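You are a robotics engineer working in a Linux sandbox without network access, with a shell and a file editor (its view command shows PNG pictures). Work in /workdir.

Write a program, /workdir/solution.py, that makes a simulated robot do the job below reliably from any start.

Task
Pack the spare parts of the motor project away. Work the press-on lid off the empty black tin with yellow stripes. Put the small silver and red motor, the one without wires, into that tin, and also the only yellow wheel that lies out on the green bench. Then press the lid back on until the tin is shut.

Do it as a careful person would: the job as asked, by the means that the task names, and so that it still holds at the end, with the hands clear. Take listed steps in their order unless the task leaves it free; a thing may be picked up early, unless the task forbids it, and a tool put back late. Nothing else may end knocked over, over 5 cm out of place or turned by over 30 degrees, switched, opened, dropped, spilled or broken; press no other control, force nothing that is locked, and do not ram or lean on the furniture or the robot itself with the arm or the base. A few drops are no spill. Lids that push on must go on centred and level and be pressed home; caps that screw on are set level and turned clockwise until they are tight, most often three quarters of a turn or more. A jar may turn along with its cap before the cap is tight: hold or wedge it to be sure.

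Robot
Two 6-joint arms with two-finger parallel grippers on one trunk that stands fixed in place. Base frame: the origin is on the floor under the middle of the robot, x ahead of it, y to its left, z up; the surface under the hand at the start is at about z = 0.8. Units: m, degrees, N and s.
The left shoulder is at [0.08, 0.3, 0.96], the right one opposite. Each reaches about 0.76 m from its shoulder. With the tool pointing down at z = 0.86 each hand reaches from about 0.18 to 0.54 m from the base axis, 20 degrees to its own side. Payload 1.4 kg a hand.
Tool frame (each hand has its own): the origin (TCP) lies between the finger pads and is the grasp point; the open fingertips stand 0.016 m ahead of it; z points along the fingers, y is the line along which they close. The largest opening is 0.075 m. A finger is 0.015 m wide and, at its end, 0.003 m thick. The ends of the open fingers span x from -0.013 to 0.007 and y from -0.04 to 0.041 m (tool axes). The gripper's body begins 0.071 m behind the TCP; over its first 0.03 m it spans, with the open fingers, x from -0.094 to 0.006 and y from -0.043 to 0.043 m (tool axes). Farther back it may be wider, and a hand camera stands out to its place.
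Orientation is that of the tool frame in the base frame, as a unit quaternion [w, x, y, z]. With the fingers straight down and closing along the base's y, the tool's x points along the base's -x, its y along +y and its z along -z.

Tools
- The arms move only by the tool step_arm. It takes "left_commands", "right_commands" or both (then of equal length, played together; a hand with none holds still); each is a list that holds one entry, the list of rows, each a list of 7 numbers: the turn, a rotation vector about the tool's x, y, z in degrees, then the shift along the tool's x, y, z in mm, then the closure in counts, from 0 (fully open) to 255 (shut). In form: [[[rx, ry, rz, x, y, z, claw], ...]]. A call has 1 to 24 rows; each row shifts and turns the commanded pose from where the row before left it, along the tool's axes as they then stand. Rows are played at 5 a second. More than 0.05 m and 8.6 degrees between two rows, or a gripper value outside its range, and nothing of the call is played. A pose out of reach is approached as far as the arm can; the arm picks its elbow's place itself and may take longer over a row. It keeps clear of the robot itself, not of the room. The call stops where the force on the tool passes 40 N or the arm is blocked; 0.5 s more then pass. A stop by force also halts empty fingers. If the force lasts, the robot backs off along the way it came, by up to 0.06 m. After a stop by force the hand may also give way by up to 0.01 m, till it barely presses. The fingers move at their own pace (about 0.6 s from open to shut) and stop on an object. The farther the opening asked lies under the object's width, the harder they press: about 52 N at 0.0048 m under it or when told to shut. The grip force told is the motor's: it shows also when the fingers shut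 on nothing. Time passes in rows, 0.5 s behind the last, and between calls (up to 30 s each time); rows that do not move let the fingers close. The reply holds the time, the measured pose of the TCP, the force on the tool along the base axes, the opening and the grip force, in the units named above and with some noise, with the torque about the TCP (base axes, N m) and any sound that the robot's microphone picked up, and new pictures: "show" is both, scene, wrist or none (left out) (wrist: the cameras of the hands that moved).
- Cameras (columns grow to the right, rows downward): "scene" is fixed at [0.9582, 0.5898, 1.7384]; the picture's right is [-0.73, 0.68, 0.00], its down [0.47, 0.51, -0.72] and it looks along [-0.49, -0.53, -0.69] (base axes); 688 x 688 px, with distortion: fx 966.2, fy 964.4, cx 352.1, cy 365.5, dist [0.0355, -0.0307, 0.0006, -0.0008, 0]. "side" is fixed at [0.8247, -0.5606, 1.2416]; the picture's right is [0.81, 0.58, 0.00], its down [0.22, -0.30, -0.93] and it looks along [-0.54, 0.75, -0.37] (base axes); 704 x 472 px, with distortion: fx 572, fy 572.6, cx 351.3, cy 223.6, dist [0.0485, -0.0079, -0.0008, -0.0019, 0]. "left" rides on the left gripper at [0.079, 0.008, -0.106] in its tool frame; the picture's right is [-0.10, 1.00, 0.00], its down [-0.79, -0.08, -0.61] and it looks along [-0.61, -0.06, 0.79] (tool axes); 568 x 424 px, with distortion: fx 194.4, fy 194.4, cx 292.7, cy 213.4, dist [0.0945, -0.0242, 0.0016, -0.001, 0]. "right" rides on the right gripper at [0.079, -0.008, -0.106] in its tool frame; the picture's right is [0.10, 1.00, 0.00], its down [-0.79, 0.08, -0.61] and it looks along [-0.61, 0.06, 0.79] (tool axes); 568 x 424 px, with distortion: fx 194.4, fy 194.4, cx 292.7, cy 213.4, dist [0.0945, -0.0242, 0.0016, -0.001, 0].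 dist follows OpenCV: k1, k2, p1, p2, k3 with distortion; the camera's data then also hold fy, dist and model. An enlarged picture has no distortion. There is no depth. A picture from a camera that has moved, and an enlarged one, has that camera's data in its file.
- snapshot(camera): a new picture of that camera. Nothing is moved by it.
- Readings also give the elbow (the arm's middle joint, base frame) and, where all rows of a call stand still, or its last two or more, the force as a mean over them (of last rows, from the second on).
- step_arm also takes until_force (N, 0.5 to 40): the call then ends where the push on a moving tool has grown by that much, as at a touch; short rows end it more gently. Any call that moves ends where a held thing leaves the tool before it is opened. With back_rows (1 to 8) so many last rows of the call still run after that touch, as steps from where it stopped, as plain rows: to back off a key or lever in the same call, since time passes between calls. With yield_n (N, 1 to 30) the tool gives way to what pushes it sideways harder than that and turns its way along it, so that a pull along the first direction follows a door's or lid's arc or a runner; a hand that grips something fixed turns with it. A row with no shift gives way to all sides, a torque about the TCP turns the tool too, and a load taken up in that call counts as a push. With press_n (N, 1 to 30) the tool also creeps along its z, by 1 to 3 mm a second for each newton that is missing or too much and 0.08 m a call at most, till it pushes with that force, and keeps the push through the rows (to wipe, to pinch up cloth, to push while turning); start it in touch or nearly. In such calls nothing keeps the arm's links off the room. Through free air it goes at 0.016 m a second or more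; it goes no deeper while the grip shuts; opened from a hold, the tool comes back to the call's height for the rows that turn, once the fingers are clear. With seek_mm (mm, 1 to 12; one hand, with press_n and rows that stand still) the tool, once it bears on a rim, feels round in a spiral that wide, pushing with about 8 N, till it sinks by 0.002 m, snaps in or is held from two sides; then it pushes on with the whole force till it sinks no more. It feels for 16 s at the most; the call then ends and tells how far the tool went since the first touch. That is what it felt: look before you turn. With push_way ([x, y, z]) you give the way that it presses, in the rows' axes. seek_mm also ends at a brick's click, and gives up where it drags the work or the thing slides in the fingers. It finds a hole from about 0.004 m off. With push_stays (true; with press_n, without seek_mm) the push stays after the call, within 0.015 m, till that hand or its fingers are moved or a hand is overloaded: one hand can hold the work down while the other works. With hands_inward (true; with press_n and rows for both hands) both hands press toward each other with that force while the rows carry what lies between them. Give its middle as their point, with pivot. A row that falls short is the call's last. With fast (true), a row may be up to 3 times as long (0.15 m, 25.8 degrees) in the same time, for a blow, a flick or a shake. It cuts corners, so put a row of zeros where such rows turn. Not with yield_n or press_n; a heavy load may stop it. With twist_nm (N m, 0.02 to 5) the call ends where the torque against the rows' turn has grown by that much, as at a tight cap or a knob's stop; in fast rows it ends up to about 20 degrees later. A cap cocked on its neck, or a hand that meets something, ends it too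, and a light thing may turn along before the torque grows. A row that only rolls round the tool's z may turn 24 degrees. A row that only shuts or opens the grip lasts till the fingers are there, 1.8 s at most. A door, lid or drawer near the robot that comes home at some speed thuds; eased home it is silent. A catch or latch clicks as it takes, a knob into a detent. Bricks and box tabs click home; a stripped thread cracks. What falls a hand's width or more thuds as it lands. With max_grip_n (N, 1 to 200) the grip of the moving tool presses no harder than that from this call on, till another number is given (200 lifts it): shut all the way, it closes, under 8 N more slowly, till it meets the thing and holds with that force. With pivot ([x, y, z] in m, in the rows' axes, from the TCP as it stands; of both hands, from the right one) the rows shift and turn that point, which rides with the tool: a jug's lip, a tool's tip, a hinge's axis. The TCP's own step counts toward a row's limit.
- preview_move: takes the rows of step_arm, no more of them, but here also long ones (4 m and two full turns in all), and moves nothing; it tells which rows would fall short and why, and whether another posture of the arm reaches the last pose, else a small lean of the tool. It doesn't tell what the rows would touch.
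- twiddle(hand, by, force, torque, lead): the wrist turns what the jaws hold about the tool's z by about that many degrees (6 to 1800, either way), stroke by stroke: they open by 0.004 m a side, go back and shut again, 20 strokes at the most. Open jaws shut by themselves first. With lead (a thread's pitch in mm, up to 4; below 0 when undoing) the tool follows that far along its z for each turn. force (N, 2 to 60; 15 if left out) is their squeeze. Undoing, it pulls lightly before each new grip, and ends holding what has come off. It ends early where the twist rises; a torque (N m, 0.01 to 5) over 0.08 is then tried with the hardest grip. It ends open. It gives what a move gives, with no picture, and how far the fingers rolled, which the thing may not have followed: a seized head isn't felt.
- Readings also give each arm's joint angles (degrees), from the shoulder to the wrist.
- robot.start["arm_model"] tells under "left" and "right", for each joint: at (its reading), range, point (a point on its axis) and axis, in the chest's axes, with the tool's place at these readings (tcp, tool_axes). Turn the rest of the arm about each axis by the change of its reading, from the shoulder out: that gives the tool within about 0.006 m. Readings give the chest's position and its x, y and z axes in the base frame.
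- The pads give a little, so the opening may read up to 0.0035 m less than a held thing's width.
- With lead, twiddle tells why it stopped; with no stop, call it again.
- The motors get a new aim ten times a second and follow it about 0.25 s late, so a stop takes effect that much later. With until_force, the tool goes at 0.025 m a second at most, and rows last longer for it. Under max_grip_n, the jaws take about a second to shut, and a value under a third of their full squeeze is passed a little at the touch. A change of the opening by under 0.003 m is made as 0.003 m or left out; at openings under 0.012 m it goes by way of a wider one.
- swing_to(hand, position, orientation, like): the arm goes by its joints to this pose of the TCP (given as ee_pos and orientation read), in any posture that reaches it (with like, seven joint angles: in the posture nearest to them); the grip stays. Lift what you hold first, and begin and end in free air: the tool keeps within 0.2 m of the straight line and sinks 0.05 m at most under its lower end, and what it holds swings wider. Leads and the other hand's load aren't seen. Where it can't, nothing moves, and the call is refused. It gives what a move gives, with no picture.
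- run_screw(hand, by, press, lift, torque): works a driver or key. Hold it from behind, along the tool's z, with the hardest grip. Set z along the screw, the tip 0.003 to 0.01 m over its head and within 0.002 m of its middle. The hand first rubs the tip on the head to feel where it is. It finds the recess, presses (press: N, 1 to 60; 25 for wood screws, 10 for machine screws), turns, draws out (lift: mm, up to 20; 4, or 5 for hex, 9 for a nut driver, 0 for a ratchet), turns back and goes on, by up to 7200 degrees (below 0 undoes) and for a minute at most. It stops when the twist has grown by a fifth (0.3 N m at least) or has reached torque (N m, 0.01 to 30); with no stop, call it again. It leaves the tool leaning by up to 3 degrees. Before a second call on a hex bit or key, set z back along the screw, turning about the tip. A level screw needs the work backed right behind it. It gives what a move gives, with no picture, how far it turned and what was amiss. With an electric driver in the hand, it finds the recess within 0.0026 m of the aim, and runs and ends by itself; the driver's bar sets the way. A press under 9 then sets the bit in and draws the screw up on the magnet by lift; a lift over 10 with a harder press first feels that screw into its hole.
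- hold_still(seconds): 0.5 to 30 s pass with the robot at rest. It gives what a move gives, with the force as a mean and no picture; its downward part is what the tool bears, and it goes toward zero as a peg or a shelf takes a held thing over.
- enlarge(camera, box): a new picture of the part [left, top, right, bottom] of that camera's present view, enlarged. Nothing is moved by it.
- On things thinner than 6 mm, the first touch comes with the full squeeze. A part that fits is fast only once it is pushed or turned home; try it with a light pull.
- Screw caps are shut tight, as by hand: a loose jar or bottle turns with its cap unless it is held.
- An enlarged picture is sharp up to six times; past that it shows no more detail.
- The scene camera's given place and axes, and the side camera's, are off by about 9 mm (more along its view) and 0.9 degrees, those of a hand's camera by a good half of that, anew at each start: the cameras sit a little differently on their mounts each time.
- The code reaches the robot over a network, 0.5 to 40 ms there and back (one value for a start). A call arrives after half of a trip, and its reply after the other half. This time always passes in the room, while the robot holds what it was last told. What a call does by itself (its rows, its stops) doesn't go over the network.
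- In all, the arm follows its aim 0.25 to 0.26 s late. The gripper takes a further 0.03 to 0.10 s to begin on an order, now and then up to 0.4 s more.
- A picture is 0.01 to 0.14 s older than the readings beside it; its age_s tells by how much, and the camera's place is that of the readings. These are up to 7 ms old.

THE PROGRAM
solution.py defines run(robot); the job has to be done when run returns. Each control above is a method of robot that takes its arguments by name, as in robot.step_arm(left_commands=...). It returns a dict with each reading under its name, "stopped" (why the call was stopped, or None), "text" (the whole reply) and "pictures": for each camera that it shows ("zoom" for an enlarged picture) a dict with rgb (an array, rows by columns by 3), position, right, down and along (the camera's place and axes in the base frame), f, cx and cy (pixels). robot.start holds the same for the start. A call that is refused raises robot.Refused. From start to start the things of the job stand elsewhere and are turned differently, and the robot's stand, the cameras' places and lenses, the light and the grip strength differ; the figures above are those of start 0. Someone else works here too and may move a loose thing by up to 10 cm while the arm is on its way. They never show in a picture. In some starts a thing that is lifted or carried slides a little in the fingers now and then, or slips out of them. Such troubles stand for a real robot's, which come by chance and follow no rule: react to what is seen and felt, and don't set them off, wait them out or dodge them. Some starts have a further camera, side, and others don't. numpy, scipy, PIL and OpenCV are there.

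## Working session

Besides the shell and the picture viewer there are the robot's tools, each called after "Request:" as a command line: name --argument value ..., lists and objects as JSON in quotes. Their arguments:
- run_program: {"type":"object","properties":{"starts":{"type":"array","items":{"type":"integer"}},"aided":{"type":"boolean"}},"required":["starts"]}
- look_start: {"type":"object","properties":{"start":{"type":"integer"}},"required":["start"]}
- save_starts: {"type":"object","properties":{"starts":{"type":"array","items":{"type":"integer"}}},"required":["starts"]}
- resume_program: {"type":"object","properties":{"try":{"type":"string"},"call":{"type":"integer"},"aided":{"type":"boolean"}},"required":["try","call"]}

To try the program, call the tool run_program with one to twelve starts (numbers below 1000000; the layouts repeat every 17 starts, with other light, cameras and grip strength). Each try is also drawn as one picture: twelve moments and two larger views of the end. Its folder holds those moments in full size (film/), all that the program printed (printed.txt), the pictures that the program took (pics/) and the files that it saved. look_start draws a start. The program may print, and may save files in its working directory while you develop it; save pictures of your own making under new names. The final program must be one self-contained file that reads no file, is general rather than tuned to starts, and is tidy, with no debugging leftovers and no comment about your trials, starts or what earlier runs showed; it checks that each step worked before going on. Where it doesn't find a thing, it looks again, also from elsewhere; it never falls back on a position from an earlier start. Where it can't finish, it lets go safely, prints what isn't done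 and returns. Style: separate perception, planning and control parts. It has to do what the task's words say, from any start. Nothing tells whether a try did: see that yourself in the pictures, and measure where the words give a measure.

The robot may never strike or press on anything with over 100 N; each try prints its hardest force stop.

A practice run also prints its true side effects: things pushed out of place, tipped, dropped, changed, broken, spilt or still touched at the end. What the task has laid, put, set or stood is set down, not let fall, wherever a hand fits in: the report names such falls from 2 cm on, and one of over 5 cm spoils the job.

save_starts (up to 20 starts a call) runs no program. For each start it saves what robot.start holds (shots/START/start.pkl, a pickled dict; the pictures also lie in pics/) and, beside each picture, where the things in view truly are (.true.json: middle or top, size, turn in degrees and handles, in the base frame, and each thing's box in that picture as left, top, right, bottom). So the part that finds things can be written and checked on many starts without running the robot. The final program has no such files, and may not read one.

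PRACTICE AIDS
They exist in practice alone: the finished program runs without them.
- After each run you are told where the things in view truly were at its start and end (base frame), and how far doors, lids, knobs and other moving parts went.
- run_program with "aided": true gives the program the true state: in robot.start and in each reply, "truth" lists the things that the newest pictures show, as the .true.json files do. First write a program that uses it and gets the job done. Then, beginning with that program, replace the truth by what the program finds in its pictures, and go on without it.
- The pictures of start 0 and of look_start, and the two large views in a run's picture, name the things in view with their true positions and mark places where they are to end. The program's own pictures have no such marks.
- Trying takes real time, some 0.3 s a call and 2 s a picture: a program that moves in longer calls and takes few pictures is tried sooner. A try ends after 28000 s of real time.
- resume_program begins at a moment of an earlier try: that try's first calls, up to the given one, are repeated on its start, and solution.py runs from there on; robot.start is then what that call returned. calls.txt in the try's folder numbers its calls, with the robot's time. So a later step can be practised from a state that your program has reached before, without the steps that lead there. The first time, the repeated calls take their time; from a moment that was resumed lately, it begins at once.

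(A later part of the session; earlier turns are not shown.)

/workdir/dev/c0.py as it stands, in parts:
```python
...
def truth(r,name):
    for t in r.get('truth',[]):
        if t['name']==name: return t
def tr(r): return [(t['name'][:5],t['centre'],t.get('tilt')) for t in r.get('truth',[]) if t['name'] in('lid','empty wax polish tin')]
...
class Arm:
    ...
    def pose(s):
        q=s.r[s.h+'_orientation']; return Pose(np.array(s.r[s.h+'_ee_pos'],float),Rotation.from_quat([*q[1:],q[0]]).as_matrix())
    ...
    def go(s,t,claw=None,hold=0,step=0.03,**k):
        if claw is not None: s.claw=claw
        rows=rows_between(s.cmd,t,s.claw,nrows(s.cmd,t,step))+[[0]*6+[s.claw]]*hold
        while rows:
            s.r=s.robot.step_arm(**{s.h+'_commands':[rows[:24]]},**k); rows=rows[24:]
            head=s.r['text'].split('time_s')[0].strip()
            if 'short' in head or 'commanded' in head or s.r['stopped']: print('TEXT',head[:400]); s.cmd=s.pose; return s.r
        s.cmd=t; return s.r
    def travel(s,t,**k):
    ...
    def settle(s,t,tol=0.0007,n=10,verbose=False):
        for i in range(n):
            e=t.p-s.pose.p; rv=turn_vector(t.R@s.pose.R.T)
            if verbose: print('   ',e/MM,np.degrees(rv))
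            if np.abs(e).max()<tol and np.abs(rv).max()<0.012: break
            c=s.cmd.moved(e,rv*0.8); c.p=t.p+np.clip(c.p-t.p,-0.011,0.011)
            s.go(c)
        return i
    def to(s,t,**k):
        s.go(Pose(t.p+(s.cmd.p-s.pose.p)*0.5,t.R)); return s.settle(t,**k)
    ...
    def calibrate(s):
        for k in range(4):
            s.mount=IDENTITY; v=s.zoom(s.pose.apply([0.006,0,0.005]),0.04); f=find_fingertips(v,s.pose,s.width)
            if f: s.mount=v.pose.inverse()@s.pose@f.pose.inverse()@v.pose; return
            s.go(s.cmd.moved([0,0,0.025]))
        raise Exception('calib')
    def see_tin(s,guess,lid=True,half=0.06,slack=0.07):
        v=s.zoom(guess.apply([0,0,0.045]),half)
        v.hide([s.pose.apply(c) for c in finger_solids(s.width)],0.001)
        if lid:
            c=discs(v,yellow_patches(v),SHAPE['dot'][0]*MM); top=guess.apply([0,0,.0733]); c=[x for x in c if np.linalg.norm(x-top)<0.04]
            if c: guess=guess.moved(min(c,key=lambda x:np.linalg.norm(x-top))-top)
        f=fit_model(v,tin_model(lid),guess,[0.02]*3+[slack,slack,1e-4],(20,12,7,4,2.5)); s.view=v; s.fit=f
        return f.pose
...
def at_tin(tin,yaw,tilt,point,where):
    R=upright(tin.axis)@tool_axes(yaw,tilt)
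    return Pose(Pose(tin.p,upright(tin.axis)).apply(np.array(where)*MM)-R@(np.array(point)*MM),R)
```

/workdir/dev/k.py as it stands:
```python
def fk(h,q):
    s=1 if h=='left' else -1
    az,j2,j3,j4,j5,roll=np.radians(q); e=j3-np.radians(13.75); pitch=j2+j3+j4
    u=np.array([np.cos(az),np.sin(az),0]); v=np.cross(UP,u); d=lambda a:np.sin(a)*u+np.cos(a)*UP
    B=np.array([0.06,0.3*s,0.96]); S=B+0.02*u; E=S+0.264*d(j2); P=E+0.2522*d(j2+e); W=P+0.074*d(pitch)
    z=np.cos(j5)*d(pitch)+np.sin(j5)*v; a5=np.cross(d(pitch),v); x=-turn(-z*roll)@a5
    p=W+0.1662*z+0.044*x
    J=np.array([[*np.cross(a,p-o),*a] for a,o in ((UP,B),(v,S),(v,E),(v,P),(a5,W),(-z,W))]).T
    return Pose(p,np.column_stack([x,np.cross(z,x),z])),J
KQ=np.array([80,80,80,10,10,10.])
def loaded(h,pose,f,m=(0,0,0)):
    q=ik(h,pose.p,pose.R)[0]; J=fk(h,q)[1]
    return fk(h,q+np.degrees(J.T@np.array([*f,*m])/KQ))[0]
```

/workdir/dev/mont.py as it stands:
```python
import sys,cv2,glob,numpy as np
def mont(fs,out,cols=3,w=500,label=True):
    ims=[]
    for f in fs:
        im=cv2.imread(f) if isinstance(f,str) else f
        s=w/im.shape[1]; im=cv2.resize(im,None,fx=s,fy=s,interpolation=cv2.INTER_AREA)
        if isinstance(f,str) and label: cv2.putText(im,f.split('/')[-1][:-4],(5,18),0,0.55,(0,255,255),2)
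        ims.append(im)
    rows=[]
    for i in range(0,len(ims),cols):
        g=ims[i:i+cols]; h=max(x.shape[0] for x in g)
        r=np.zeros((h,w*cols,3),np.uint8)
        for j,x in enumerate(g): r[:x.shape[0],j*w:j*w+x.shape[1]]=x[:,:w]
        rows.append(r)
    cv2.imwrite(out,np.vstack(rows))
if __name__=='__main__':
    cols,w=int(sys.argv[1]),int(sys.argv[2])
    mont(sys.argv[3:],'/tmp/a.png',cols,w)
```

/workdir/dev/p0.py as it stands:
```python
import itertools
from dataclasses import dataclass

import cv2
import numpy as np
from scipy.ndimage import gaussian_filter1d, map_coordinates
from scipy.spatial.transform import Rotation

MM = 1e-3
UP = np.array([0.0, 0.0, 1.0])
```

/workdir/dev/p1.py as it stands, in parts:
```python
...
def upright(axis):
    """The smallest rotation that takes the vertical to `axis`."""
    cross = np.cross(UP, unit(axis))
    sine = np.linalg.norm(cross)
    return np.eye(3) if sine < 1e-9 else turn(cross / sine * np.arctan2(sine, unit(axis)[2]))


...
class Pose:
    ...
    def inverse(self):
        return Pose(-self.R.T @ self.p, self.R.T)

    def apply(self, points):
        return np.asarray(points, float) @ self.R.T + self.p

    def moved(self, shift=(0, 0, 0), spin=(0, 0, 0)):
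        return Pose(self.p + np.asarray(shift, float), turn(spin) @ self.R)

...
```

Request:
resume_program --try "014_start0" --call 51 --aided true

```text
start 0: the program ran to its end; ended at 73 s after 38 calls; force stops 0; side effects: tin wax/cap is still touched; picture: runs/018_start0/film.png
truly, at the start (base frame, m): empty wax polish tin middle [0.455, 0.015, 0.835], turned -75.0 degrees; spare motor middle [0.515, -0.152, 0.808], turned -90.0 degrees; push-on toy wheel middle [0.524, 0.12, 0.803], turned -104.0 degrees; lolly stick middle [0.603, 0.425, 0.801], turned -92.0 degrees; white motor lead middle [0.664, -0.252, 0.809]; wood offcut middle [0.63, -0.44, 0.805], turned -75.0 degrees; lolly stick middle [0.625, 0.44, 0.801], turned -87.0 degrees; lid middle [0.455, 0.015, 0.873], turned -75.0 degrees; wired motor middle [0.675, -0.223, 0.808], turned 90.0 degrees; blue motor lead middle [0.683, -0.256, 0.809]; hot glue stick middle [0.679, 0.381, 0.803], turned -171.0 degrees; hot glue stick middle [0.696, 0.365, 0.803], turned 177.0 degrees; sawn pine block middle [0.7, -0.385, 0.81], turned 5.0 degrees; wood offcut middle [0.615, -0.53, 0.805], turned -35.0 degrees; hot glue stick middle [0.717, 0.37, 0.803], turned 4.0 degrees; ringed propeller middle [0.669, -0.083, 0.816], turned -90.0 degrees
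truly, at the end (base frame, m): empty wax polish tin middle [0.458, 0.017, 0.835], turned -75.0 degrees; spare motor middle [0.515, -0.152, 0.808], turned -90.0 degrees; push-on toy wheel middle [0.524, 0.12, 0.803], turned -104.0 degrees; lid middle [0.458, 0.016, 0.878], turned -75.0 degrees; toy phone bottle middle [0.668, -0.003, 0.81], turned 87.0 degrees; stalked bottle cap middle [0.671, -0.064, 0.81], turned 89.0 degrees; ringed propeller middle [0.669, -0.083, 0.816], turned -90.0 degrees; pinwheel pin middle [0.669, -0.083, 0.816], turned to 0.0 degrees (shut 0.0, open 360.0); notched wooden stick middle [0.748, -0.001, 0.809], turned -90.0 degrees; wired motor shaft middle [0.675, -0.204, 0.807], turned to 0.0 degrees (shut 0.0, open 360.0); wired motor middle [0.675, -0.223, 0.808], turned 90.0 degrees; white motor lead middle [0.664, -0.252, 0.809]; white motor lead end middle [0.652, -0.279, 0.801], turned 26.0 degrees; blue motor lead middle [0.683, -0.256, 0.809]; hot glue stick middle [0.696, 0.365, 0.803], turned 177.0 degrees; black push-in terminal middle [0.757, -0.291, 0.809], turned to 0.0 degrees (shut 0.0, open 90.0)
truly, parts that move: pinwheel pin turns from 0 (shut) to 360 (open) degrees: 0 at the start, 0 to 0 on the way, 0 at the end; wired motor shaft turns from 0 (shut) to 360 (open) degrees: 0 at the start, 0 to 0 on the way, 0 at the end; black push-in terminal turns from 0 (shut) to 90 (open) degrees: 0 at the start, 0 to 0 on the way, 0 at the end
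grip 0.0691 [ 0.4  0.  -1.1] [-2.85  0.82 -0.24] [-2.6 -1.1  1.2] [[0.456, 0.015, 0.836], [0.456, 0.015, 0.873]] 
first up 0.0688 [0.9 3.6 3.3] [ 6.7 -1.2 -3.3] [-2.6 -1.8  0.7] [[0.456, 0.019, 0.839], [0.456, 0.018, 0.877]] 
down 0.0688 [ 0.4  2.2 -0.9] [2.5 0.6 0.5] [-1.5 -1.8  1.1] [[0.456, 0.018, 0.836], [0.456, 0.018, 0.874]] 
full up 0.0684 [ 0.   1.5 10. ] [ 5.2 -0.6 -2.4] [-2.1 -1.1  0.6] [[0.456, 0.018, 0.835], [0.456, 0.018, 0.884]] 
down 0.0684 [1.8 0.4 0.4] [ 0.4  0.3 -0.7] [-1.6 -0.7  1.6] [[0.456, 0.018, 0.835], [0.458, 0.017, 0.875]] 
held 0.0684 [1.1 0.1 1. ] [ 1.    0.03 -0.65] [-0.5 -0.6  1.7] [[0.458, 0.017, 0.836], [0.457, 0.017, 0.876]] 
after 8 up 0.0684 [ 1.1  0.3 11.2] [ 0.3 -0.3 -1.8] [-2.8 -0.7  1.3] [[0.458, 0.017, 0.835], [0.457, 0.017, 0.886]] 
down 0.0684 [ 3.2 -0.4  3.4] [-0.7  0.4  0.4] [-1.9 -1.3  1.5] [[0.458, 0.017, 0.835], [0.46, 0.016, 0.878]] 
held 0.0684 [ 3.2 -0.4  3.4] [-0.49  0.37  0.04] [-2.8 -1.3  1.6] [[0.458, 0.017, 0.836], [0.459, 0.016, 0.878]] 
after 30 up 0.0684 [ 1.   0.3 12.3] [-2.4 -0.1 -1.7] [-1.  -1.3  0.6] [[0.458, 0.017, 0.835], [0.457, 0.017, 0.887]] 
down 0.0684 [ 2.8 -0.2  3.7] [-3.4  1.7 -0.2] [-1.3 -0.5  1.3] [[0.458, 0.017, 0.835], [0.459, 0.016, 0.879]] 
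held 0.0684 [ 3.  -0.1  3.8] [-0.48  0.27 -0.05] [-1.8 -0.3  0.6] [[0.458, 0.017, 0.836], [0.459, 0.016, 0.879]] 
after 200 up 0.0684 [ 0.5  0.9 11.3] [-1.6  0.4 -2.4] [-0.7 -0.7  1.1] [[0.458, 0.017, 0.835], [0.456, 0.017, 0.886]] 
down 0.0684 [2.3 0.4 2.8] [ 4.1 -0.7  0.9] [-2.  -1.2  0.9] [[0.458, 0.017, 0.835], [0.458, 0.016, 0.878]]
```

```bash
cd /workdir; tail -5 runs/016_start4/calls.txt | tr '\n' ';'; cat > dev/e10.py <<'E'
def run(robot):
    L=Arm(robot,'left'); p0=L.pose; c=L.cmd
    def rep(tag): print(tag,L.width,L.r['left_finger_force'],(L.pose.p-p0.p)/MM,L.force,[t[1:] for t in tr(L.r)],L.r['text'].split('time_s')[0][:150])
    for g in (20,35,200,200):
        L.go(c,255,hold=4,max_grip_n=g,show='scene'); rep(g)
        L.go(c.moved([0,0,0.018]),hold=3,show='scene'); rep(' up')
        L.go(c.moved([0,0,-0.003]),hold=1); L.go(c,hold=1,show='scene'); rep(' down')
E
cat dev/p0.py dev/p1.py dev/p2.py dev/p3.py dev/ik.py dev/k.py dev/c0.py dev/e10.py > solution.py
```

```text
30 21.1 s step_arm;31 21.1 s enlarge;32 23.1 s step_arm;33 24.3 s step_arm;34 25.9 s step_arm;
```

Request:
resume_program --try "016_start4" --call 31 --aided true

```text
start 4: the program ran to its end; ended at 41 s after 17 calls; force stops 0; side effects: tin wax/cap is still touched; picture: runs/019_start4/film.png
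truly, at the start (base frame, m): empty wax polish tin middle [0.389, 0.058, 0.835], turned 91.0 degrees; spare motor middle [0.415, -0.152, 0.808], turned -90.0 degrees; push-on toy wheel middle [0.403, 0.174, 0.803], turned -45.0 degrees; red spare motor shaft middle [0.415, -0.171, 0.807], turned to 0.0 degrees (shut 0.0, open 360.0); white motor lead middle [0.564, -0.252, 0.809]; lolly stick middle [0.503, 0.425, 0.801], turned -92.0 degrees; blue motor lead middle [0.583, -0.256, 0.809]; wood offcut middle [0.53, -0.44, 0.805], turned -75.0 degrees; wired motor middle [0.575, -0.223, 0.808], turned 90.0 degrees; lolly stick middle [0.525, 0.44, 0.801], turned -87.0 degrees; hot glue stick middle [0.579, 0.381, 0.803], turned -171.0 degrees; hot glue stick middle [0.596, 0.365, 0.803], turned 177.0 degrees; sawn pine block middle [0.6, -0.385, 0.81], turned 5.0 degrees; lid middle [0.389, 0.058, 0.873], turned 91.0 degrees; hot glue stick middle [0.617, 0.37, 0.803], turned 4.0 degrees; wood offcut middle [0.515, -0.53, 0.805], turned -35.0 degrees
truly, at the end (base frame, m): empty wax polish tin middle [0.389, 0.057, 0.836], turned 87.0 degrees; spare motor middle [0.415, -0.152, 0.808], turned -90.0 degrees; push-on toy wheel middle [0.403, 0.174, 0.803], turned -45.0 degrees; lid middle [0.389, 0.057, 0.873], turned 87.0 degrees; red spare motor shaft middle [0.415, -0.171, 0.807], turned to 0.0 degrees (shut 0.0, open 360.0); white motor lead middle [0.564, -0.252, 0.809]; blue motor lead middle [0.583, -0.256, 0.809]; wood offcut middle [0.53, -0.44, 0.805], turned -75.0 degrees; toy phone bottle middle [0.568, -0.003, 0.81], turned 87.0 degrees; wired motor middle [0.575, -0.223, 0.808], turned 90.0 degrees; stalked bottle cap middle [0.571, -0.064,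 0.81], turned 89.0 degrees; sawn pine block middle [0.6, -0.385, 0.81], turned 5.0 degrees; ringed propeller middle [0.569, -0.083, 0.816], turned -90.0 degrees; wood offcut middle [0.515, -0.53, 0.805], turned -35.0 degrees; red push-in terminal middle [0.657, -0.309, 0.809], turned to 0.0 degrees (shut 0.0, open 90.0); black push-in terminal middle [0.657, -0.291, 0.809], turned to 0.0 degrees (shut 0.0, open 90.0)
truly, parts that move: red spare motor shaft turns from 0 (shut) to 360 (open) degrees: 0 at the start, 0 to 0 on the way, 0 at the end; red push-in terminal turns from 0 (shut) to 90 (open) degrees: 0 at the start, 0 to 0 on the way, 0 at the end; black push-in terminal turns from 0 (shut) to 90 (open) degrees: 0 at the start, 0 to 0 on the way, 0 at the end
20 0.0693 15.8 [ 0.2 -0.3 -1.4] [-0.2   0.18  0.26] [([0.389, 0.058, 0.835], 0), ([0.389, 0.058, 0.873], 0)] 
 up 0.069 16.0 [-2.3  2.1  8.4] [-4.89  3.17 -4.93] [([0.387, 0.059, 0.844], 1), ([0.387, 0.059, 0.882], 1)] 
 down 0.069 16.3 [-0.3 -0.2 -1.6] [ 1.6 -1.9  0.6] [([0.39, 0.056, 0.836], 0), ([0.39, 0.056, 0.873], 0)] 
35 0.0687 32.2 [-0.4 -0.3 -1.6] [-0.56  0.04 -0.25] [([0.39, 0.056, 0.835], 0), ([0.39, 0.056, 0.873], 0)] 
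 up 0.0687 32.7 [-3.3  1.6  7.4] [-0.12 -0.05 -3.84] [([0.386, 0.059, 0.844], 1), ([0.387, 0.059, 0.882], 1)] 
 down 0.0687 32.6 [-0.8  0.3 -1.8] [ 1.4 -1.6  0. ] [([0.389, 0.056, 0.835], 0), ([0.389, 0.056, 0.873], 0)] 
200 0.0684 54.9 [-0.7  0.4 -1.9] [ 3.   -2.51  0.87] [([0.389, 0.056, 0.835], 0), ([0.389, 0.056, 0.873], 0)] 
 up 0.0684 54.5 [-3.6  2.3  6.1] [-2.71  1.73 -5.22] [([0.385, 0.059, 0.843], 1), ([0.386, 0.059, 0.881], 1)] 
 down 0.0684 54.9 [-1.6  0.6 -1.8] [ 1.6 -1.6  0.6] [([0.389, 0.057, 0.835], 0), ([0.389, 0.057, 0.873], 0)] 
200 0.0684 55.1 [-1.6  0.6 -1.8] [ 1.79 -1.79  0.55] [([0.389, 0.057, 0.835], 0), ([0.389, 0.057, 0.873], 0)] 
 up 0.0684 54.5 [-3.6  2.2  6.2] [-2.99  1.89 -4.94] [([0.386, 0.059, 0.843], 1), ([0.386, 0.059, 0.881], 1)] 
 down 0.0684 54.8 [-1.   0.6 -2. ] [ 3.4 -2.2  1.2] [([0.389, 0.057, 0.836], 0), ([0.389, 0.057, 0.873], 0)]
```

```bash
cd /workdir; cat > dev/e11.py <<'E'
def run(robot):
    T=np.array(truth(robot.start,'empty wax polish tin')['centre']); tin=Pose(np.array([T[0],T[1],0.8]),np.eye(3))
    L=Arm(robot,'left'); L.calibrate(); tip=[0,0,16]
    yaw,tl,zs=(70,-35,(74.5,73.5,72.5,71.5,70.5)) if T[0]<0.42 else (-40,20,(74.5,73.5,72.5,71.5,70.5,69.5))
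    L.go(L.cmd.moved([0,0,0.05]))
    L.travel(at_tin(tin,yaw,tl,tip,[0,0,115])); tin=L.see_tin(tin)
    for z in (92,81):
        L.to(at_tin(tin,yaw,tl,tip,[0,0,z]),tol=0.001,n=7); tin=L.see_tin(tin)
    for z in zs:
        L.to(at_tin(tin,yaw,tl,tip,[0,0,z]),tol=0.0005,n=8); tin=L.see_tin(tin)
        p0=L.pose; c=L.cmd; print(z,(tin.inverse()@p0).apply([0,0,.016])/MM)
        def rep(tag): print('  ',tag,L.width,(L.pose.p-p0.p)/MM,L.force,[t[1:] for t in tr(L.r)],L.r['text'].split('time_s')[0][:150])
        L.go(c,75,hold=4,max_grip_n=12); w=L.width
        if w>0.066:
            L.go(c,255,hold=4,max_grip_n=200)
            L.go(c.moved([0,0,0.018]),hold=2,show='scene'); rep('%.4f up'%w)
            t=tr(L.r)
            if len(t)==2 and abs(t[0][1][2]-t[1][1][2])>0.041: print('RELEASED'); return
            L.go(c.moved([0,0,-0.003]),hold=1)
        L.go(c,0,hold=2); tin=L.see_tin(tin)
E
cat dev/p0.py dev/p1.py dev/p2.py dev/p3.py dev/ik.py dev/k.py dev/c0.py dev/e11.py > solution.py
```

```text
(no output)
```

Request:
run_program --starts '[0,4]' --aided true

```text
start 0: the program ran to its end; ended at 36 s after 44 calls; force stops 0; side effects: tin wax/cap is still touched; picture: runs/020_start0/film.png
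truly, at the start (base frame, m): empty wax polish tin middle [0.455, 0.015, 0.835], turned -75.0 degrees; spare motor middle [0.515, -0.152, 0.808], turned -90.0 degrees; push-on toy wheel middle [0.524, 0.12, 0.803], turned -104.0 degrees; lolly stick middle [0.603, 0.425, 0.801], turned -92.0 degrees; white motor lead middle [0.664, -0.252, 0.809]; wood offcut middle [0.63, -0.44, 0.805], turned -75.0 degrees; lolly stick middle [0.625, 0.44, 0.801], turned -87.0 degrees; lid middle [0.455, 0.015, 0.873], turned -75.0 degrees; wired motor middle [0.675, -0.223, 0.808], turned 90.0 degrees; blue motor lead middle [0.683, -0.256, 0.809]; hot glue stick middle [0.679, 0.381, 0.803], turned -171.0 degrees; hot glue stick middle [0.696, 0.365, 0.803], turned 177.0 degrees; sawn pine block middle [0.7, -0.385, 0.81], turned 5.0 degrees; wood offcut middle [0.615, -0.53, 0.805], turned -35.0 degrees; hot glue stick middle [0.717, 0.37, 0.803], turned 4.0 degrees; ringed propeller middle [0.669, -0.083, 0.816], turned -90.0 degrees
truly, at the end (base frame, m): empty wax polish tin middle [0.454, 0.014, 0.835], turned -75.0 degrees; spare motor middle [0.515, -0.152, 0.808], turned -90.0 degrees; push-on toy wheel middle [0.524, 0.12, 0.803], turned -104.0 degrees; lid middle [0.453, 0.015, 0.887], turned -75.0 degrees; toy phone bottle middle [0.668, -0.003, 0.81], turned 87.0 degrees; stalked bottle cap middle [0.671, -0.064, 0.81], turned 89.0 degrees; ringed propeller middle [0.669, -0.083, 0.816], turned -90.0 degrees; white motor lead middle [0.664, -0.252, 0.809]; wood offcut middle [0.63, -0.44, 0.805], turned -75.0 degrees; wired motor middle [0.675, -0.223, 0.808], turned 90.0 degrees; blue motor lead middle [0.683, -0.256, 0.809]; notched wooden stick middle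 [0.748, -0.001, 0.809], turned -90.0 degrees; sawn pine block middle [0.7, -0.385, 0.81], turned 5.0 degrees; wood offcut middle [0.615, -0.53, 0.805], turned -35.0 degrees; black push-in terminal middle [0.757, -0.291, 0.809], turned to 0.0 degrees (shut 0.0, open 90.0); red push-in terminal middle [0.757, -0.309, 0.809], turned to 0.0 degrees (shut 0.0, open 90.0)
truly, parts that move: black push-in terminal turns from 0 (shut) to 90 (open) degrees: 0 at the start, 0 to 0 on the way, 0 at the end; red push-in terminal turns from 0 (shut) to 90 (open) degrees: 0 at the start, 0 to 0 on the way, 0 at the end
74.5 [-0.46 -0.41 74.05]
TEXT 
   0.0688 up 0.0 [ 0.9  1.8 15. ] [ 2.9 -1.3  0.8] [([0.453, 0.013, 0.835], 0), ([0.453, 0.013, 0.873], 0)] 
73.5 [ 1.05  2.19 71.39]
   0.0691 up 0.0684 [-1.   0.4 13.9] [-4.13  2.49 -3.33] [([0.454, 0.014, 0.835], 0), ([0.453, 0.015, 0.887], 1)] 
RELEASED

start 4: the program ran to its end; ended at 54 s after 63 calls; force stops 0; side effects: tin wax/cap is still touched; picture: runs/020_start4/film.png
truly, at the start (base frame, m): empty wax polish tin middle [0.389, 0.058, 0.835], turned 91.0 degrees; spare motor middle [0.415, -0.152, 0.808], turned -90.0 degrees; push-on toy wheel middle [0.403, 0.174, 0.803], turned -45.0 degrees; red spare motor shaft middle [0.415, -0.171, 0.807], turned to 0.0 degrees (shut 0.0, open 360.0); white motor lead middle [0.564, -0.252, 0.809]; lolly stick middle [0.503, 0.425, 0.801], turned -92.0 degrees; blue motor lead middle [0.583, -0.256, 0.809]; wood offcut middle [0.53, -0.44, 0.805], turned -75.0 degrees; wired motor middle [0.575, -0.223, 0.808], turned 90.0 degrees; lolly stick middle [0.525, 0.44, 0.801], turned -87.0 degrees; hot glue stick middle [0.579, 0.381, 0.803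], turned -171.0 degrees; hot glue stick middle [0.596, 0.365, 0.803], turned 177.0 degrees; sawn pine block middle [0.6, -0.385, 0.81], turned 5.0 degrees; lid middle [0.389, 0.058, 0.873], turned 91.0 degrees; hot glue stick middle [0.617, 0.37, 0.803], turned 4.0 degrees; wood offcut middle [0.515, -0.53, 0.805], turned -35.0 degrees
truly, at the end (base frame, m): empty wax polish tin middle [0.386, 0.038, 0.835], turned 99.0 degrees; spare motor middle [0.415, -0.152, 0.808], turned -90.0 degrees; push-on toy wheel middle [0.403, 0.174, 0.803], turned -45.0 degrees; lid middle [0.382, 0.039, 0.882], turned 103.0 degrees; red spare motor shaft middle [0.415, -0.171, 0.807], turned to 0.0 degrees (shut 0.0, open 360.0); white motor lead middle [0.564, -0.252, 0.809]; toy phone bottle middle [0.568, -0.003, 0.81], turned 87.0 degrees; blue motor lead middle [0.583, -0.256, 0.809]; wood offcut middle [0.53, -0.44, 0.805], turned -75.0 degrees; wired motor middle [0.575, -0.223, 0.808], turned 90.0 degrees; stalked bottle cap middle [0.571, -0.064, 0.81], turned 89.0 degrees; sawn pine block middle [0.6, -0.385, 0.81], turned 5.0 degrees; ringed propeller middle [0.569, -0.083, 0.816], turned -90.0 degrees; wood offcut middle [0.515, -0.53, 0.805], turned -35.0 degrees; red push-in terminal middle [0.657, -0.309, 0.809], turned to 0.0 degrees (shut 0.0, open 90.0); black push-in terminal middle [0.657, -0.291, 0.809], turned to 0.0 degrees (shut 0.0, open 90.0)
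truly, parts that move: red spare motor shaft turns from 0 (shut) to 360 (open) degrees: 0 at the start, 0 to 0 on the way, 0 at the end; red push-in terminal turns from 0 (shut) to 90 (open) degrees: 0 at the start, 0 to 0 on the way, 0 at the end; black push-in terminal turns from 0 (shut) to 90 (open) degrees: 0 at the start, 0 to 0 on the way, 0 at the end
74.5 [-1.07  0.45 75.  ]
73.5 [ 0.1   0.03 73.92]
TEXT 
72.5 [-0.61  0.51 72.42]
TEXT 
71.5 [ 1.05 -0.63 71.73]
TEXT 
70.5 [-0.99 -0.46 69.77]
   0.0696 up 0.0684 [-2.7  0.4  9.6] [-1.11  0.77 -2.68] [([0.386, 0.038, 0.835], 0), ([0.382, 0.039, 0.882], 1)] 
RELEASED
```

```bash
cd /workdir; cat > dev/e10.py <<'E'
def run(robot):
    L=Arm(robot,'left'); L.claw=255; p0=L.pose; tip=np.array([0,0,.016])
    def rep(tag): print(tag,L.width,(L.pose.p-p0.p)/MM,L.force,[t[1:] for t in tr(L.r)],L.r['stopped'],[x for x in L.r['text'].split('\n') if x.split(':')[0] not in L.r or 'sound' in x or 'hear' in x][:3])
    L.settle(p0.moved([0.001,-0.0005,-0.008]),tol=0.0005); L.go(L.cmd,hold=2,show='scene'); rep('near')
    L.go(L.cmd.moved([0,0,-0.012]),hold=2,show='scene'); rep('down'); p1=L.pose
    L.go(p1,hold=1); L.go(L.cmd,0,hold=2,show='scene'); rep('open')
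    L.go(p1.moved([0,0,0.02])); L.go(L.cmd,255,hold=3); L.to(p1.moved([0,0,0.004]),tol=0.001); q0=p1.moved([0,0,0.002])
    for f in (2,4,7,10,14,18,22,26,30,34):
        L.go(loaded('left',q0,[0,0,-f]),hold=2,show='scene'); rep(f)
        if L.r['stopped']: break
    L.go(p1.moved([0,0,0.02])); L.go(L.cmd,0,hold=3); L.to(p1,tol=0.0006)
    L.go(L.cmd,75,hold=4,max_grip_n=12); L.go(L.cmd.moved([0,0,0.018]),hold=2,show='scene'); rep('test')
E
cat dev/p0.py dev/p1.py dev/p2.py dev/p3.py dev/ik.py dev/k.py dev/c0.py dev/e10.py > solution.py
```

```text
(no output)
```

Request:
resume_program --try "020_start0" --call 44 --aided true

```text
start 0: the program ran to its end; ended at 78 s after 45 calls; force stops 0; side effects: tin wax is still touched; picture: runs/021_start0/film.png
truly, at the start (base frame, m): empty wax polish tin middle [0.455, 0.015, 0.835], turned -75.0 degrees; spare motor middle [0.515, -0.152, 0.808], turned -90.0 degrees; push-on toy wheel middle [0.524, 0.12, 0.803], turned -104.0 degrees; lolly stick middle [0.603, 0.425, 0.801], turned -92.0 degrees; white motor lead middle [0.664, -0.252, 0.809]; wood offcut middle [0.63, -0.44, 0.805], turned -75.0 degrees; lolly stick middle [0.625, 0.44, 0.801], turned -87.0 degrees; lid middle [0.455, 0.015, 0.873], turned -75.0 degrees; wired motor middle [0.675, -0.223, 0.808], turned 90.0 degrees; blue motor lead middle [0.683, -0.256, 0.809]; hot glue stick middle [0.679, 0.381, 0.803], turned -171.0 degrees; hot glue stick middle [0.696, 0.365, 0.803], turned 177.0 degrees; sawn pine block middle [0.7, -0.385, 0.81], turned 5.0 degrees; wood offcut middle [0.615, -0.53, 0.805], turned -35.0 degrees; hot glue stick middle [0.717, 0.37, 0.803], turned 4.0 degrees; ringed propeller middle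 [0.669, -0.083, 0.816], turned -90.0 degrees
truly, at the end (base frame, m): empty wax polish tin middle [0.447, 0.019, 0.842], turned -75.0 degrees; spare motor middle [0.515, -0.152, 0.808], turned -90.0 degrees; push-on toy wheel middle [0.524, 0.12, 0.803], turned -104.0 degrees; lid middle [0.451, 0.017, 0.879], turned -75.0 degrees; toy phone bottle middle [0.668, -0.003, 0.81], turned 87.0 degrees; stalked bottle cap middle [0.671, -0.064, 0.81], turned 89.0 degrees; ringed propeller middle [0.669, -0.083, 0.816], turned -90.0 degrees; wood offcut middle [0.63, -0.44, 0.805], turned -75.0 degrees; wired motor middle [0.675, -0.223, 0.808], turned 90.0 degrees; blue motor lead middle [0.683, -0.256, 0.809]; notched wooden stick middle [0.748, -0.001, 0.809], turned -90.0 degrees; sawn pine block middle [0.7, -0.385, 0.81], turned 5.0 degrees; wood offcut middle [0.615, -0.53, 0.805], turned -35.0 degrees; black push-in terminal middle [0.757, -0.291, 0.809], turned to 0.0 degrees (shut 0.0, open 90.0); red push-in terminal middle [0.757, -0.309, 0.809], turned to 0.0 degrees (shut 0.0, open 90.0); battery box middle [0.789, -0.3, 0.813], turned -90.0 degrees
truly, parts that move: black push-in terminal turns from 0 (shut) to 90 (open) degrees: 0 at the start, 0 to 0 on the way, 0 at the end; red push-in terminal turns from 0 (shut) to 90 (open) degrees: 0 at the start, 0 to 0 on the way, 0 at the end
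near 0.0684 [ 1.5 -0.4 -8.1] [-3.88  2.44 -1.39] [([0.454, 0.014, 0.835], 0), ([0.454, 0.014, 0.879], 1)] None []
down 0.0684 [  3.9  -2.1 -14. ] [ 6.82 -4.8   3.38] [([0.454, 0.014, 0.835], 0), ([0.457, 0.012, 0.874], 1)] None []
open 0.0749 [  4.2  -2.5 -13.7] [-2.68  1.7  -1.61] [([0.454, 0.014, 0.835], 0), ([0.457, 0.012, 0.873], 0)] None []
2 0.0 [  3.7  -2.8 -10.6] [ 4.43 -2.55  3.31] [([0.454, 0.014, 0.835], 0), ([0.457, 0.012, 0.873], 0)] None []
4 0.0 [  3.8  -2.7 -11.1] [ 5.03 -3.25  4.84] [([0.454, 0.014, 0.835], 0), ([0.457, 0.012, 0.873], 0)] None []
7 0.0 [  3.8  -2.  -11.8] [-0.5  -0.05  6.2 ] [([0.454, 0.014, 0.835], 0), ([0.457, 0.012, 0.873], 0)] None []
10 0.0 [  3.4  -2.1 -12.3] [ 2.7  -1.23 10.17] [([0.454, 0.014, 0.835], 0), ([0.457, 0.012, 0.873], 0)] None []
14 0.0 [  3.8  -1.1 -12.6] [-2.87  1.64 11.86] [([0.454, 0.014, 0.835], 0), ([0.457, 0.012, 0.873], 0)] None []
18 0.0 [  3.7  -0.6 -13.1] [-1.23  0.23 16.52] [([0.454, 0.014, 0.835], 0), ([0.457, 0.012, 0.873], 0)] None []
22 0.0 [  3.5  -0.5 -13.7] [ 0.05 -0.33 20.66] [([0.454, 0.014, 0.835], 0), ([0.457, 0.012, 0.873], 0)] None []
26 0.0 [  1.7   0.4 -15.9] [-2.36  1.46 23.01] [([0.454, 0.014, 0.835], 0), ([0.457, 0.012, 0.873], 0)] None []
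30 0.0 [  0.6   1.5 -20.4] [-0.22  0.49 26.51] [([0.454, 0.014, 0.835], 0), ([0.457, 0.012, 0.873], 0)] None []
34 0.0 [  0.4   2.4 -21.1] [-1.67  0.85 29.48] [([0.454, 0.014, 0.835], 0), ([0.457, 0.012, 0.873], 0)] None []
test 0.0706 [-2.2  2.4 -8.1] [-7.48  5.06 -4.65] [([0.447, 0.019, 0.842], 3), ([0.451, 0.017, 0.879], 3)] None []
```

```bash
cd /workdir; cat > dev/e10.py <<'E'
def run(robot):
    L=Arm(robot,'left'); L.claw=255; p0=L.pose; tip=np.array([0,0,.016]); keys=set(L.r)
    def rep(tag): print(tag,L.width,(L.pose.p-p0.p)/MM,L.force,[t[1:] for t in tr(L.r)],L.r['stopped'],[(k,L.r[k]) for k in L.r if k not in keys and 'mean' not in k],L.r['text'].split('time_s')[0])
    L.settle(p0.moved([0.001,-0.0005,-0.008]),tol=0.0005)
    L.settle(p0.moved([0.001,-0.0005,-0.0135]),tol=0.0005); L.go(L.cmd,hold=2,show='scene'); rep('down'); p1=L.pose
    L.go(L.cmd,0,hold=2,show='scene'); rep('open')
    L.go(p1.moved([0,0,0.02])); L.go(L.cmd,255,hold=3); L.to(p1.moved([0,0,0.005]),tol=0.001); q0=p1.moved([0,0,0.002])
    for f in (3,7,12,18,24,30,36):
        L.go(loaded('left',q0,[0,0,-f]),hold=2,show='scene'); rep(f)
        if L.r['stopped']: break
    L.go(p1.moved([0,0,0.02])); L.go(L.cmd,0,hold=3); L.to(p1.moved([0,0,0.001]),tol=0.0006)
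    L.go(L.cmd,75,hold=4,max_grip_n=10); L.go(L.cmd.moved([0,0,0.018]),hold=2,show='scene'); rep('test')
E
cat dev/p0.py dev/p1.py dev/p2.py dev/p3.py dev/ik.py dev/k.py dev/c0.py dev/e10.py > solution.py
```

```text
(no output)
```

Request:
resume_program --try "020_start0" --call 44 --aided true

```text
start 0: the program ran to its end; ended at 78 s after 49 calls; force stops 0; side effects: none; picture: runs/022_start0/film.png
truly, at the start (base frame, m): empty wax polish tin middle [0.455, 0.015, 0.835], turned -75.0 degrees; spare motor middle [0.515, -0.152, 0.808], turned -90.0 degrees; push-on toy wheel middle [0.524, 0.12, 0.803], turned -104.0 degrees; lolly stick middle [0.603, 0.425, 0.801], turned -92.0 degrees; white motor lead middle [0.664, -0.252, 0.809]; wood offcut middle [0.63, -0.44, 0.805], turned -75.0 degrees; lolly stick middle [0.625, 0.44, 0.801], turned -87.0 degrees; lid middle [0.455, 0.015, 0.873], turned -75.0 degrees; wired motor middle [0.675, -0.223, 0.808], turned 90.0 degrees; blue motor lead middle [0.683, -0.256, 0.809]; hot glue stick middle [0.679, 0.381, 0.803], turned -171.0 degrees; hot glue stick middle [0.696, 0.365, 0.803], turned 177.0 degrees; sawn pine block middle [0.7, -0.385, 0.81], turned 5.0 degrees; wood offcut middle [0.615, -0.53, 0.805], turned -35.0 degrees; hot glue stick middle [0.717, 0.37, 0.803], turned 4.0 degrees; ringed propeller middle [0.669, -0.083, 0.816], turned -90.0 degrees
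truly, at the end (base frame, m): empty wax polish tin middle [0.452, 0.014, 0.835], turned -75.0 degrees; spare motor middle [0.515, -0.152, 0.808], turned -90.0 degrees; push-on toy wheel middle [0.524, 0.12, 0.803], turned -104.0 degrees; lid middle [0.452, 0.014, 0.873], turned -75.0 degrees; toy phone bottle middle [0.668, -0.003, 0.81], turned 87.0 degrees; stalked bottle cap middle [0.671, -0.064, 0.81], turned 89.0 degrees; ringed propeller middle [0.669, -0.083, 0.816], turned -90.0 degrees; wood offcut middle [0.63, -0.44, 0.805], turned -75.0 degrees; wired motor middle [0.675, -0.223, 0.808], turned 90.0 degrees; blue motor lead middle [0.683, -0.256, 0.809]; notched wooden stick middle [0.748, -0.001, 0.809], turned -90.0 degrees; sawn pine block middle [0.7, -0.385, 0.81], turned 5.0 degrees; wood offcut middle [0.615, -0.53, 0.805], turned -35.0 degrees; black push-in terminal middle [0.757, -0.291, 0.809], turned to 0.0 degrees (shut 0.0, open 90.0); red push-in terminal middle [0.757, -0.309, 0.809], turned to 0.0 degrees (shut 0.0, open 90.0); battery box middle [0.789, -0.3, 0.813], turned -90.0 degrees
truly, parts that move: black push-in terminal turns from 0 (shut) to 90 (open) degrees: 0 at the start, 0 to 0 on the way, 0 at the end; red push-in terminal turns from 0 (shut) to 90 (open) degrees: 0 at the start, 0 to 0 on the way, 0 at the end
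down 0.0684 [  0.9  -0.4 -12.7] [-3.83  2.81  0.66] [([0.454, 0.014, 0.835], 0), ([0.454, 0.014, 0.875], 0)] None [] 
open 0.0749 [  1.3  -0.7 -12.8] [-0.69  0.4   1.01] [([0.454, 0.014, 0.835], 0), ([0.454, 0.014, 0.875], 0)] None [] 
3 0.0 [ 0.9 -1.  -8.8] [-0.73  0.62  2.07] [([0.454, 0.014, 0.835], 0), ([0.453, 0.014, 0.875], 0)] None [] 
7 0.0 [ 0.9 -0.8 -9.5] [-1.29  0.55  5.36] [([0.454, 0.014, 0.835], 0), ([0.453, 0.014, 0.874], 0)] None [] 
12 0.0 [  1.5   0.6 -10.3] [-0.76  0.26 10.6 ] [([0.454, 0.014, 0.835], 0), ([0.454, 0.014, 0.874], 0)] None [] 
18 0.0 [  0.8   0.4 -12.2] [ 0.45 -0.44 16.04] [([0.454, 0.014, 0.835], 0), ([0.454, 0.014, 0.873], 0)] None [('heard', 'snap')] 
24 0.0 [  0.3   0.7 -13. ] [-2.32  2.23 20.41] [([0.454, 0.014, 0.835], 0), ([0.454, 0.014, 0.873], 0)] None [] 
30 0.0 [ -2.3   2.3 -18.9] [-1.84  1.65 25.62] [([0.454, 0.014, 0.835], 0), ([0.454, 0.014, 0.873], 0)] None [] 
TEXT 
36 0.0 [  2.3  -2.2 -10.4] [ 2.18 -1.55 32.62] [([0.454, 0.014, 0.835], 0), ([0.454, 0.014, 0.873], 0)] stopped in row 3 (left hand): the arm was blocked (hand on something outside); the commanded pose is now the measured one [('stops so far', 1), ('stopped in row 3 (left hand)', 'the arm was blocked (hand on something outside); the commanded pose is now the measured one')] 
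TEXT 
test 0.0608 [ 0.3 -0.7 -0.1] [ 1.42 -0.72 -1.68] [([0.452, 0.014, 0.835], 0), ([0.452, 0.014, 0.873], 0)] stopped in row 3 (left hand): the held thing left the tool; the commanded pose is now the measured one [('stops so far', 1), ('stopped in row 3 (left hand)', 'the held thing left the tool; the commanded pose is now the measured one')]
```

```bash
cd /workdir; cat > dev/e11.py <<'E'
def run(robot):
    T=np.array(truth(robot.start,'empty wax polish tin')['centre']); tin=Pose(np.array([T[0],T[1],0.8]),np.eye(3))
    L=Arm(robot,'left'); L.calibrate(); tip=[0,0,16]; out=[]
    L.go(L.cmd.moved([0,0,0.05])); yaw=-40
    def gap():
        t=dict((a,b) for a,b,c in tr(L.r)); return round((t['lid'][2]-0.8)*1000),round((t['empty'][2]-0.8)*1000)
    for tl,zs in ((20,(72,71,70,69,68)),(5,(72,71,70,69,68,67)),(32,(71.5,70.5,69.5,68.5))):
      L.travel(at_tin(tin,yaw,tl,tip,[0,0,110])); tin=L.see_tin(tin)
      for z in (92,80):
        L.to(at_tin(tin,yaw,tl,tip,[0,0,z]),tol=0.001,n=7); tin=L.see_tin(tin)
      for z in zs:
        L.to(at_tin(tin,yaw,tl,tip,[0,0,z]),tol=0.0005,n=8); tin=L.see_tin(tin)
        p0=L.pose; c=L.cmd; xyz=upright(UP)@(tin.inverse()@p0).apply([0,0,.016])/MM
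        L.go(c,75,hold=4,max_grip_n=12); w=L.width; z1=(L.pose.p-p0.p)[2]/MM; s='%d %s w12 %.1f dz %.1f %s'%(tl,xyz.round(1),w/MM,z1,L.r.get('heard',''))
        if w>0.066:
            L.go(c,255,hold=4,max_grip_n=200,show='scene'); s+=' | full %.1f dz %.1f %s %s'%(L.width/MM,(L.pose.p-p0.p)[2]/MM,gap(),L.r.get('heard',''))
            L.go(L.cmd,0,hold=2,show='scene'); s+=' | open %s %s'%(gap(),L.r.get('heard',''))
            if gap()[0]<75:
                L.go(L.cmd,255,hold=4); L.go(L.cmd.moved([0,0,0.018]),hold=1,show='scene'); g=gap(); s+=' | lift %.1f %s %s'%(L.width/MM,g,L.r.get('heard',''))
                L.settle(p0.moved([0,0,0.001]),tol=0.001); L.go(L.cmd,0,hold=2,show='scene')
            if gap()[0]>=75:
                L.go(p0.moved([0,0,0.02])); L.go(L.cmd,255,hold=3); L.to(p0.moved([0,0,0.007]),tol=0.001)
                L.go(loaded('left',p0.moved([0,0,0.002]),[0,0,-27]),hold=1,step=0.01); s+=' | press %s'%L.r.get('heard','')
                L.go(p0.moved([0,0,0.02])); L.go(L.cmd,0,hold=3)
        else: L.go(L.cmd,0,hold=2)
        print(s); tin=L.see_tin(tin)
      L.go(L.cmd.moved([0,0,0.03]))
E
cat dev/p0.py dev/p1.py dev/p2.py dev/p3.py dev/ik.py dev/k.py dev/c0.py dev/e11.py > solution.py
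```

```text
(no output)
```

Request:
run_program --starts '[4]' --aided true

```text
start 4: the program ran to its end; ended at 224 s after 254 calls; force stops 0; side effects: none; picture: runs/023_start4/film.png
truly, at the start (base frame, m): empty wax polish tin middle [0.389, 0.058, 0.835], turned 91.0 degrees; spare motor middle [0.415, -0.152, 0.808], turned -90.0 degrees; push-on toy wheel middle [0.403, 0.174, 0.803], turned -45.0 degrees; red spare motor shaft middle [0.415, -0.171, 0.807], turned to 0.0 degrees (shut 0.0, open 360.0); white motor lead middle [0.564, -0.252, 0.809]; lolly stick middle [0.503, 0.425, 0.801], turned -92.0 degrees; blue motor lead middle [0.583, -0.256, 0.809]; wood offcut middle [0.53, -0.44, 0.805], turned -75.0 degrees; wired motor middle [0.575, -0.223, 0.808], turned 90.0 degrees; lolly stick middle [0.525, 0.44, 0.801], turned -87.0 degrees; hot glue stick middle [0.579, 0.381, 0.803], turned -171.0 degrees; hot glue stick middle [0.596, 0.365, 0.803], turned 177.0 degrees; sawn pine block middle [0.6, -0.385, 0.81], turned 5.0 degrees; lid middle [0.389, 0.058, 0.873], turned 91.0 degrees; hot glue stick middle [0.617, 0.37, 0.803], turned 4.0 degrees; wood offcut middle [0.515, -0.53, 0.805], turned -35.0 degrees
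truly, at the end (base frame, m): empty wax polish tin middle [0.389, 0.08, 0.835], turned 95.0 degrees; spare motor middle [0.415, -0.152, 0.808], turned -90.0 degrees; push-on toy wheel middle [0.403, 0.174, 0.803], turned -45.0 degrees; lid middle [0.45, 0.02, 0.802], turned 175.0 degrees; red spare motor shaft middle [0.415, -0.171, 0.807], turned to 0.0 degrees (shut 0.0, open 360.0); white motor lead middle [0.564, -0.252, 0.809]; toy phone bottle middle [0.568, -0.003, 0.81], turned 87.0 degrees; blue motor lead middle [0.583, -0.256, 0.809]; wood offcut middle [0.53, -0.44, 0.805], turned -75.0 degrees; wired motor middle [0.575, -0.223, 0.808], turned 90.0 degrees; sawn pine block middle [0.6, -0.385, 0.81], turned 5.0 degrees; stalked bottle cap middle [0.571, -0.064, 0.81], turned 89.0 degrees; ringed propeller middle [0.569, -0.083, 0.816], turned -90.0 degrees; wood offcut middle [0.515, -0.53, 0.805], turned -35.0 degrees; red push-in terminal middle [0.657, -0.309, 0.809], turned to 0.0 degrees (shut 0.0, open 90.0); black push-in terminal middle [0.657, -0.291, 0.809], turned to 0.0 degrees (shut 0.0, open 90.0)
truly, parts that move: red spare motor shaft turns from 0 (shut) to 360 (open) degrees: 0 at the start, 0 to 0 on the way, 0 at the end; red push-in terminal turns from 0 (shut) to 90 (open) degrees: 0 at the start, 0 to 0 on the way, 0 at the end; black push-in terminal turns from 0 (shut) to 90 (open) degrees: 0 at the start, 0 to 0 on the way, 0 at the end; pinwheel pin turns from 0 (shut) to 360 (open) degrees: 0 at the start, 0 to 0 on the way, 0 at the end
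TEXT 
20 [ 0.3  0.2 71. ] w12 52.5 dz 4.4 
20 [ 0.8  0.8 70. ] w12 69.6 dz 0.0  | full 68.4 dz 0.6 (74, 36) pop | open (73, 35) snap | lift 68.4 (86, 35)  | press snap
20 [-0.7  0.5 69.8] w12 69.3 dz 0.0  | full 68.4 dz 2.9 (76, 35) pop | open (75, 35)  | press snap
20 [-0.1  1.1 68.6] w12 70.5 dz 0.0  | full 70.2 dz 0.1 (73, 36)  | open (73, 35)  | lift 68.4 (89, 35) pop
20 [ 0.2  1.  68.7] w12 54.6 dz 1.9 
5 [-0.1 -0.4 72.2] w12 53.7 dz -0.1 
5 [ 0.2  0.7 70.9] w12 54.0 dz 0.1 
5 [-10.1   6.8  80.6] w12 52.8 dz 3.4 
5 [ 1.3 -4.4 63. ] w12 53.7 dz -0.3 
5 [-5.   0.8 72.2] w12 54.0 dz -1.0 
5 [-0.1 -1.8 65.8] w12 54.0 dz -0.4 
32 [ 5.5 -3.6 69.5] w12 51.9 dz 0.7 
32 [ 3.5 -6.  66.8] w12 52.8 dz 0.7 
32 [-1.2 -0.9 70.6] w12 52.5 dz -0.9 
32 [-1.7  4.7 67.6] w12 53.7 dz -0.5
```

```bash
cd /workdir; ls runs/023_start4/pics/*zoom.png | wc -l; python3 dev/mont.py 3 520 $(ls runs/023_start4/pics/*zoom.png | sed -n '5p;8p;14p;16p;19p;32p')
```

```text
41
```

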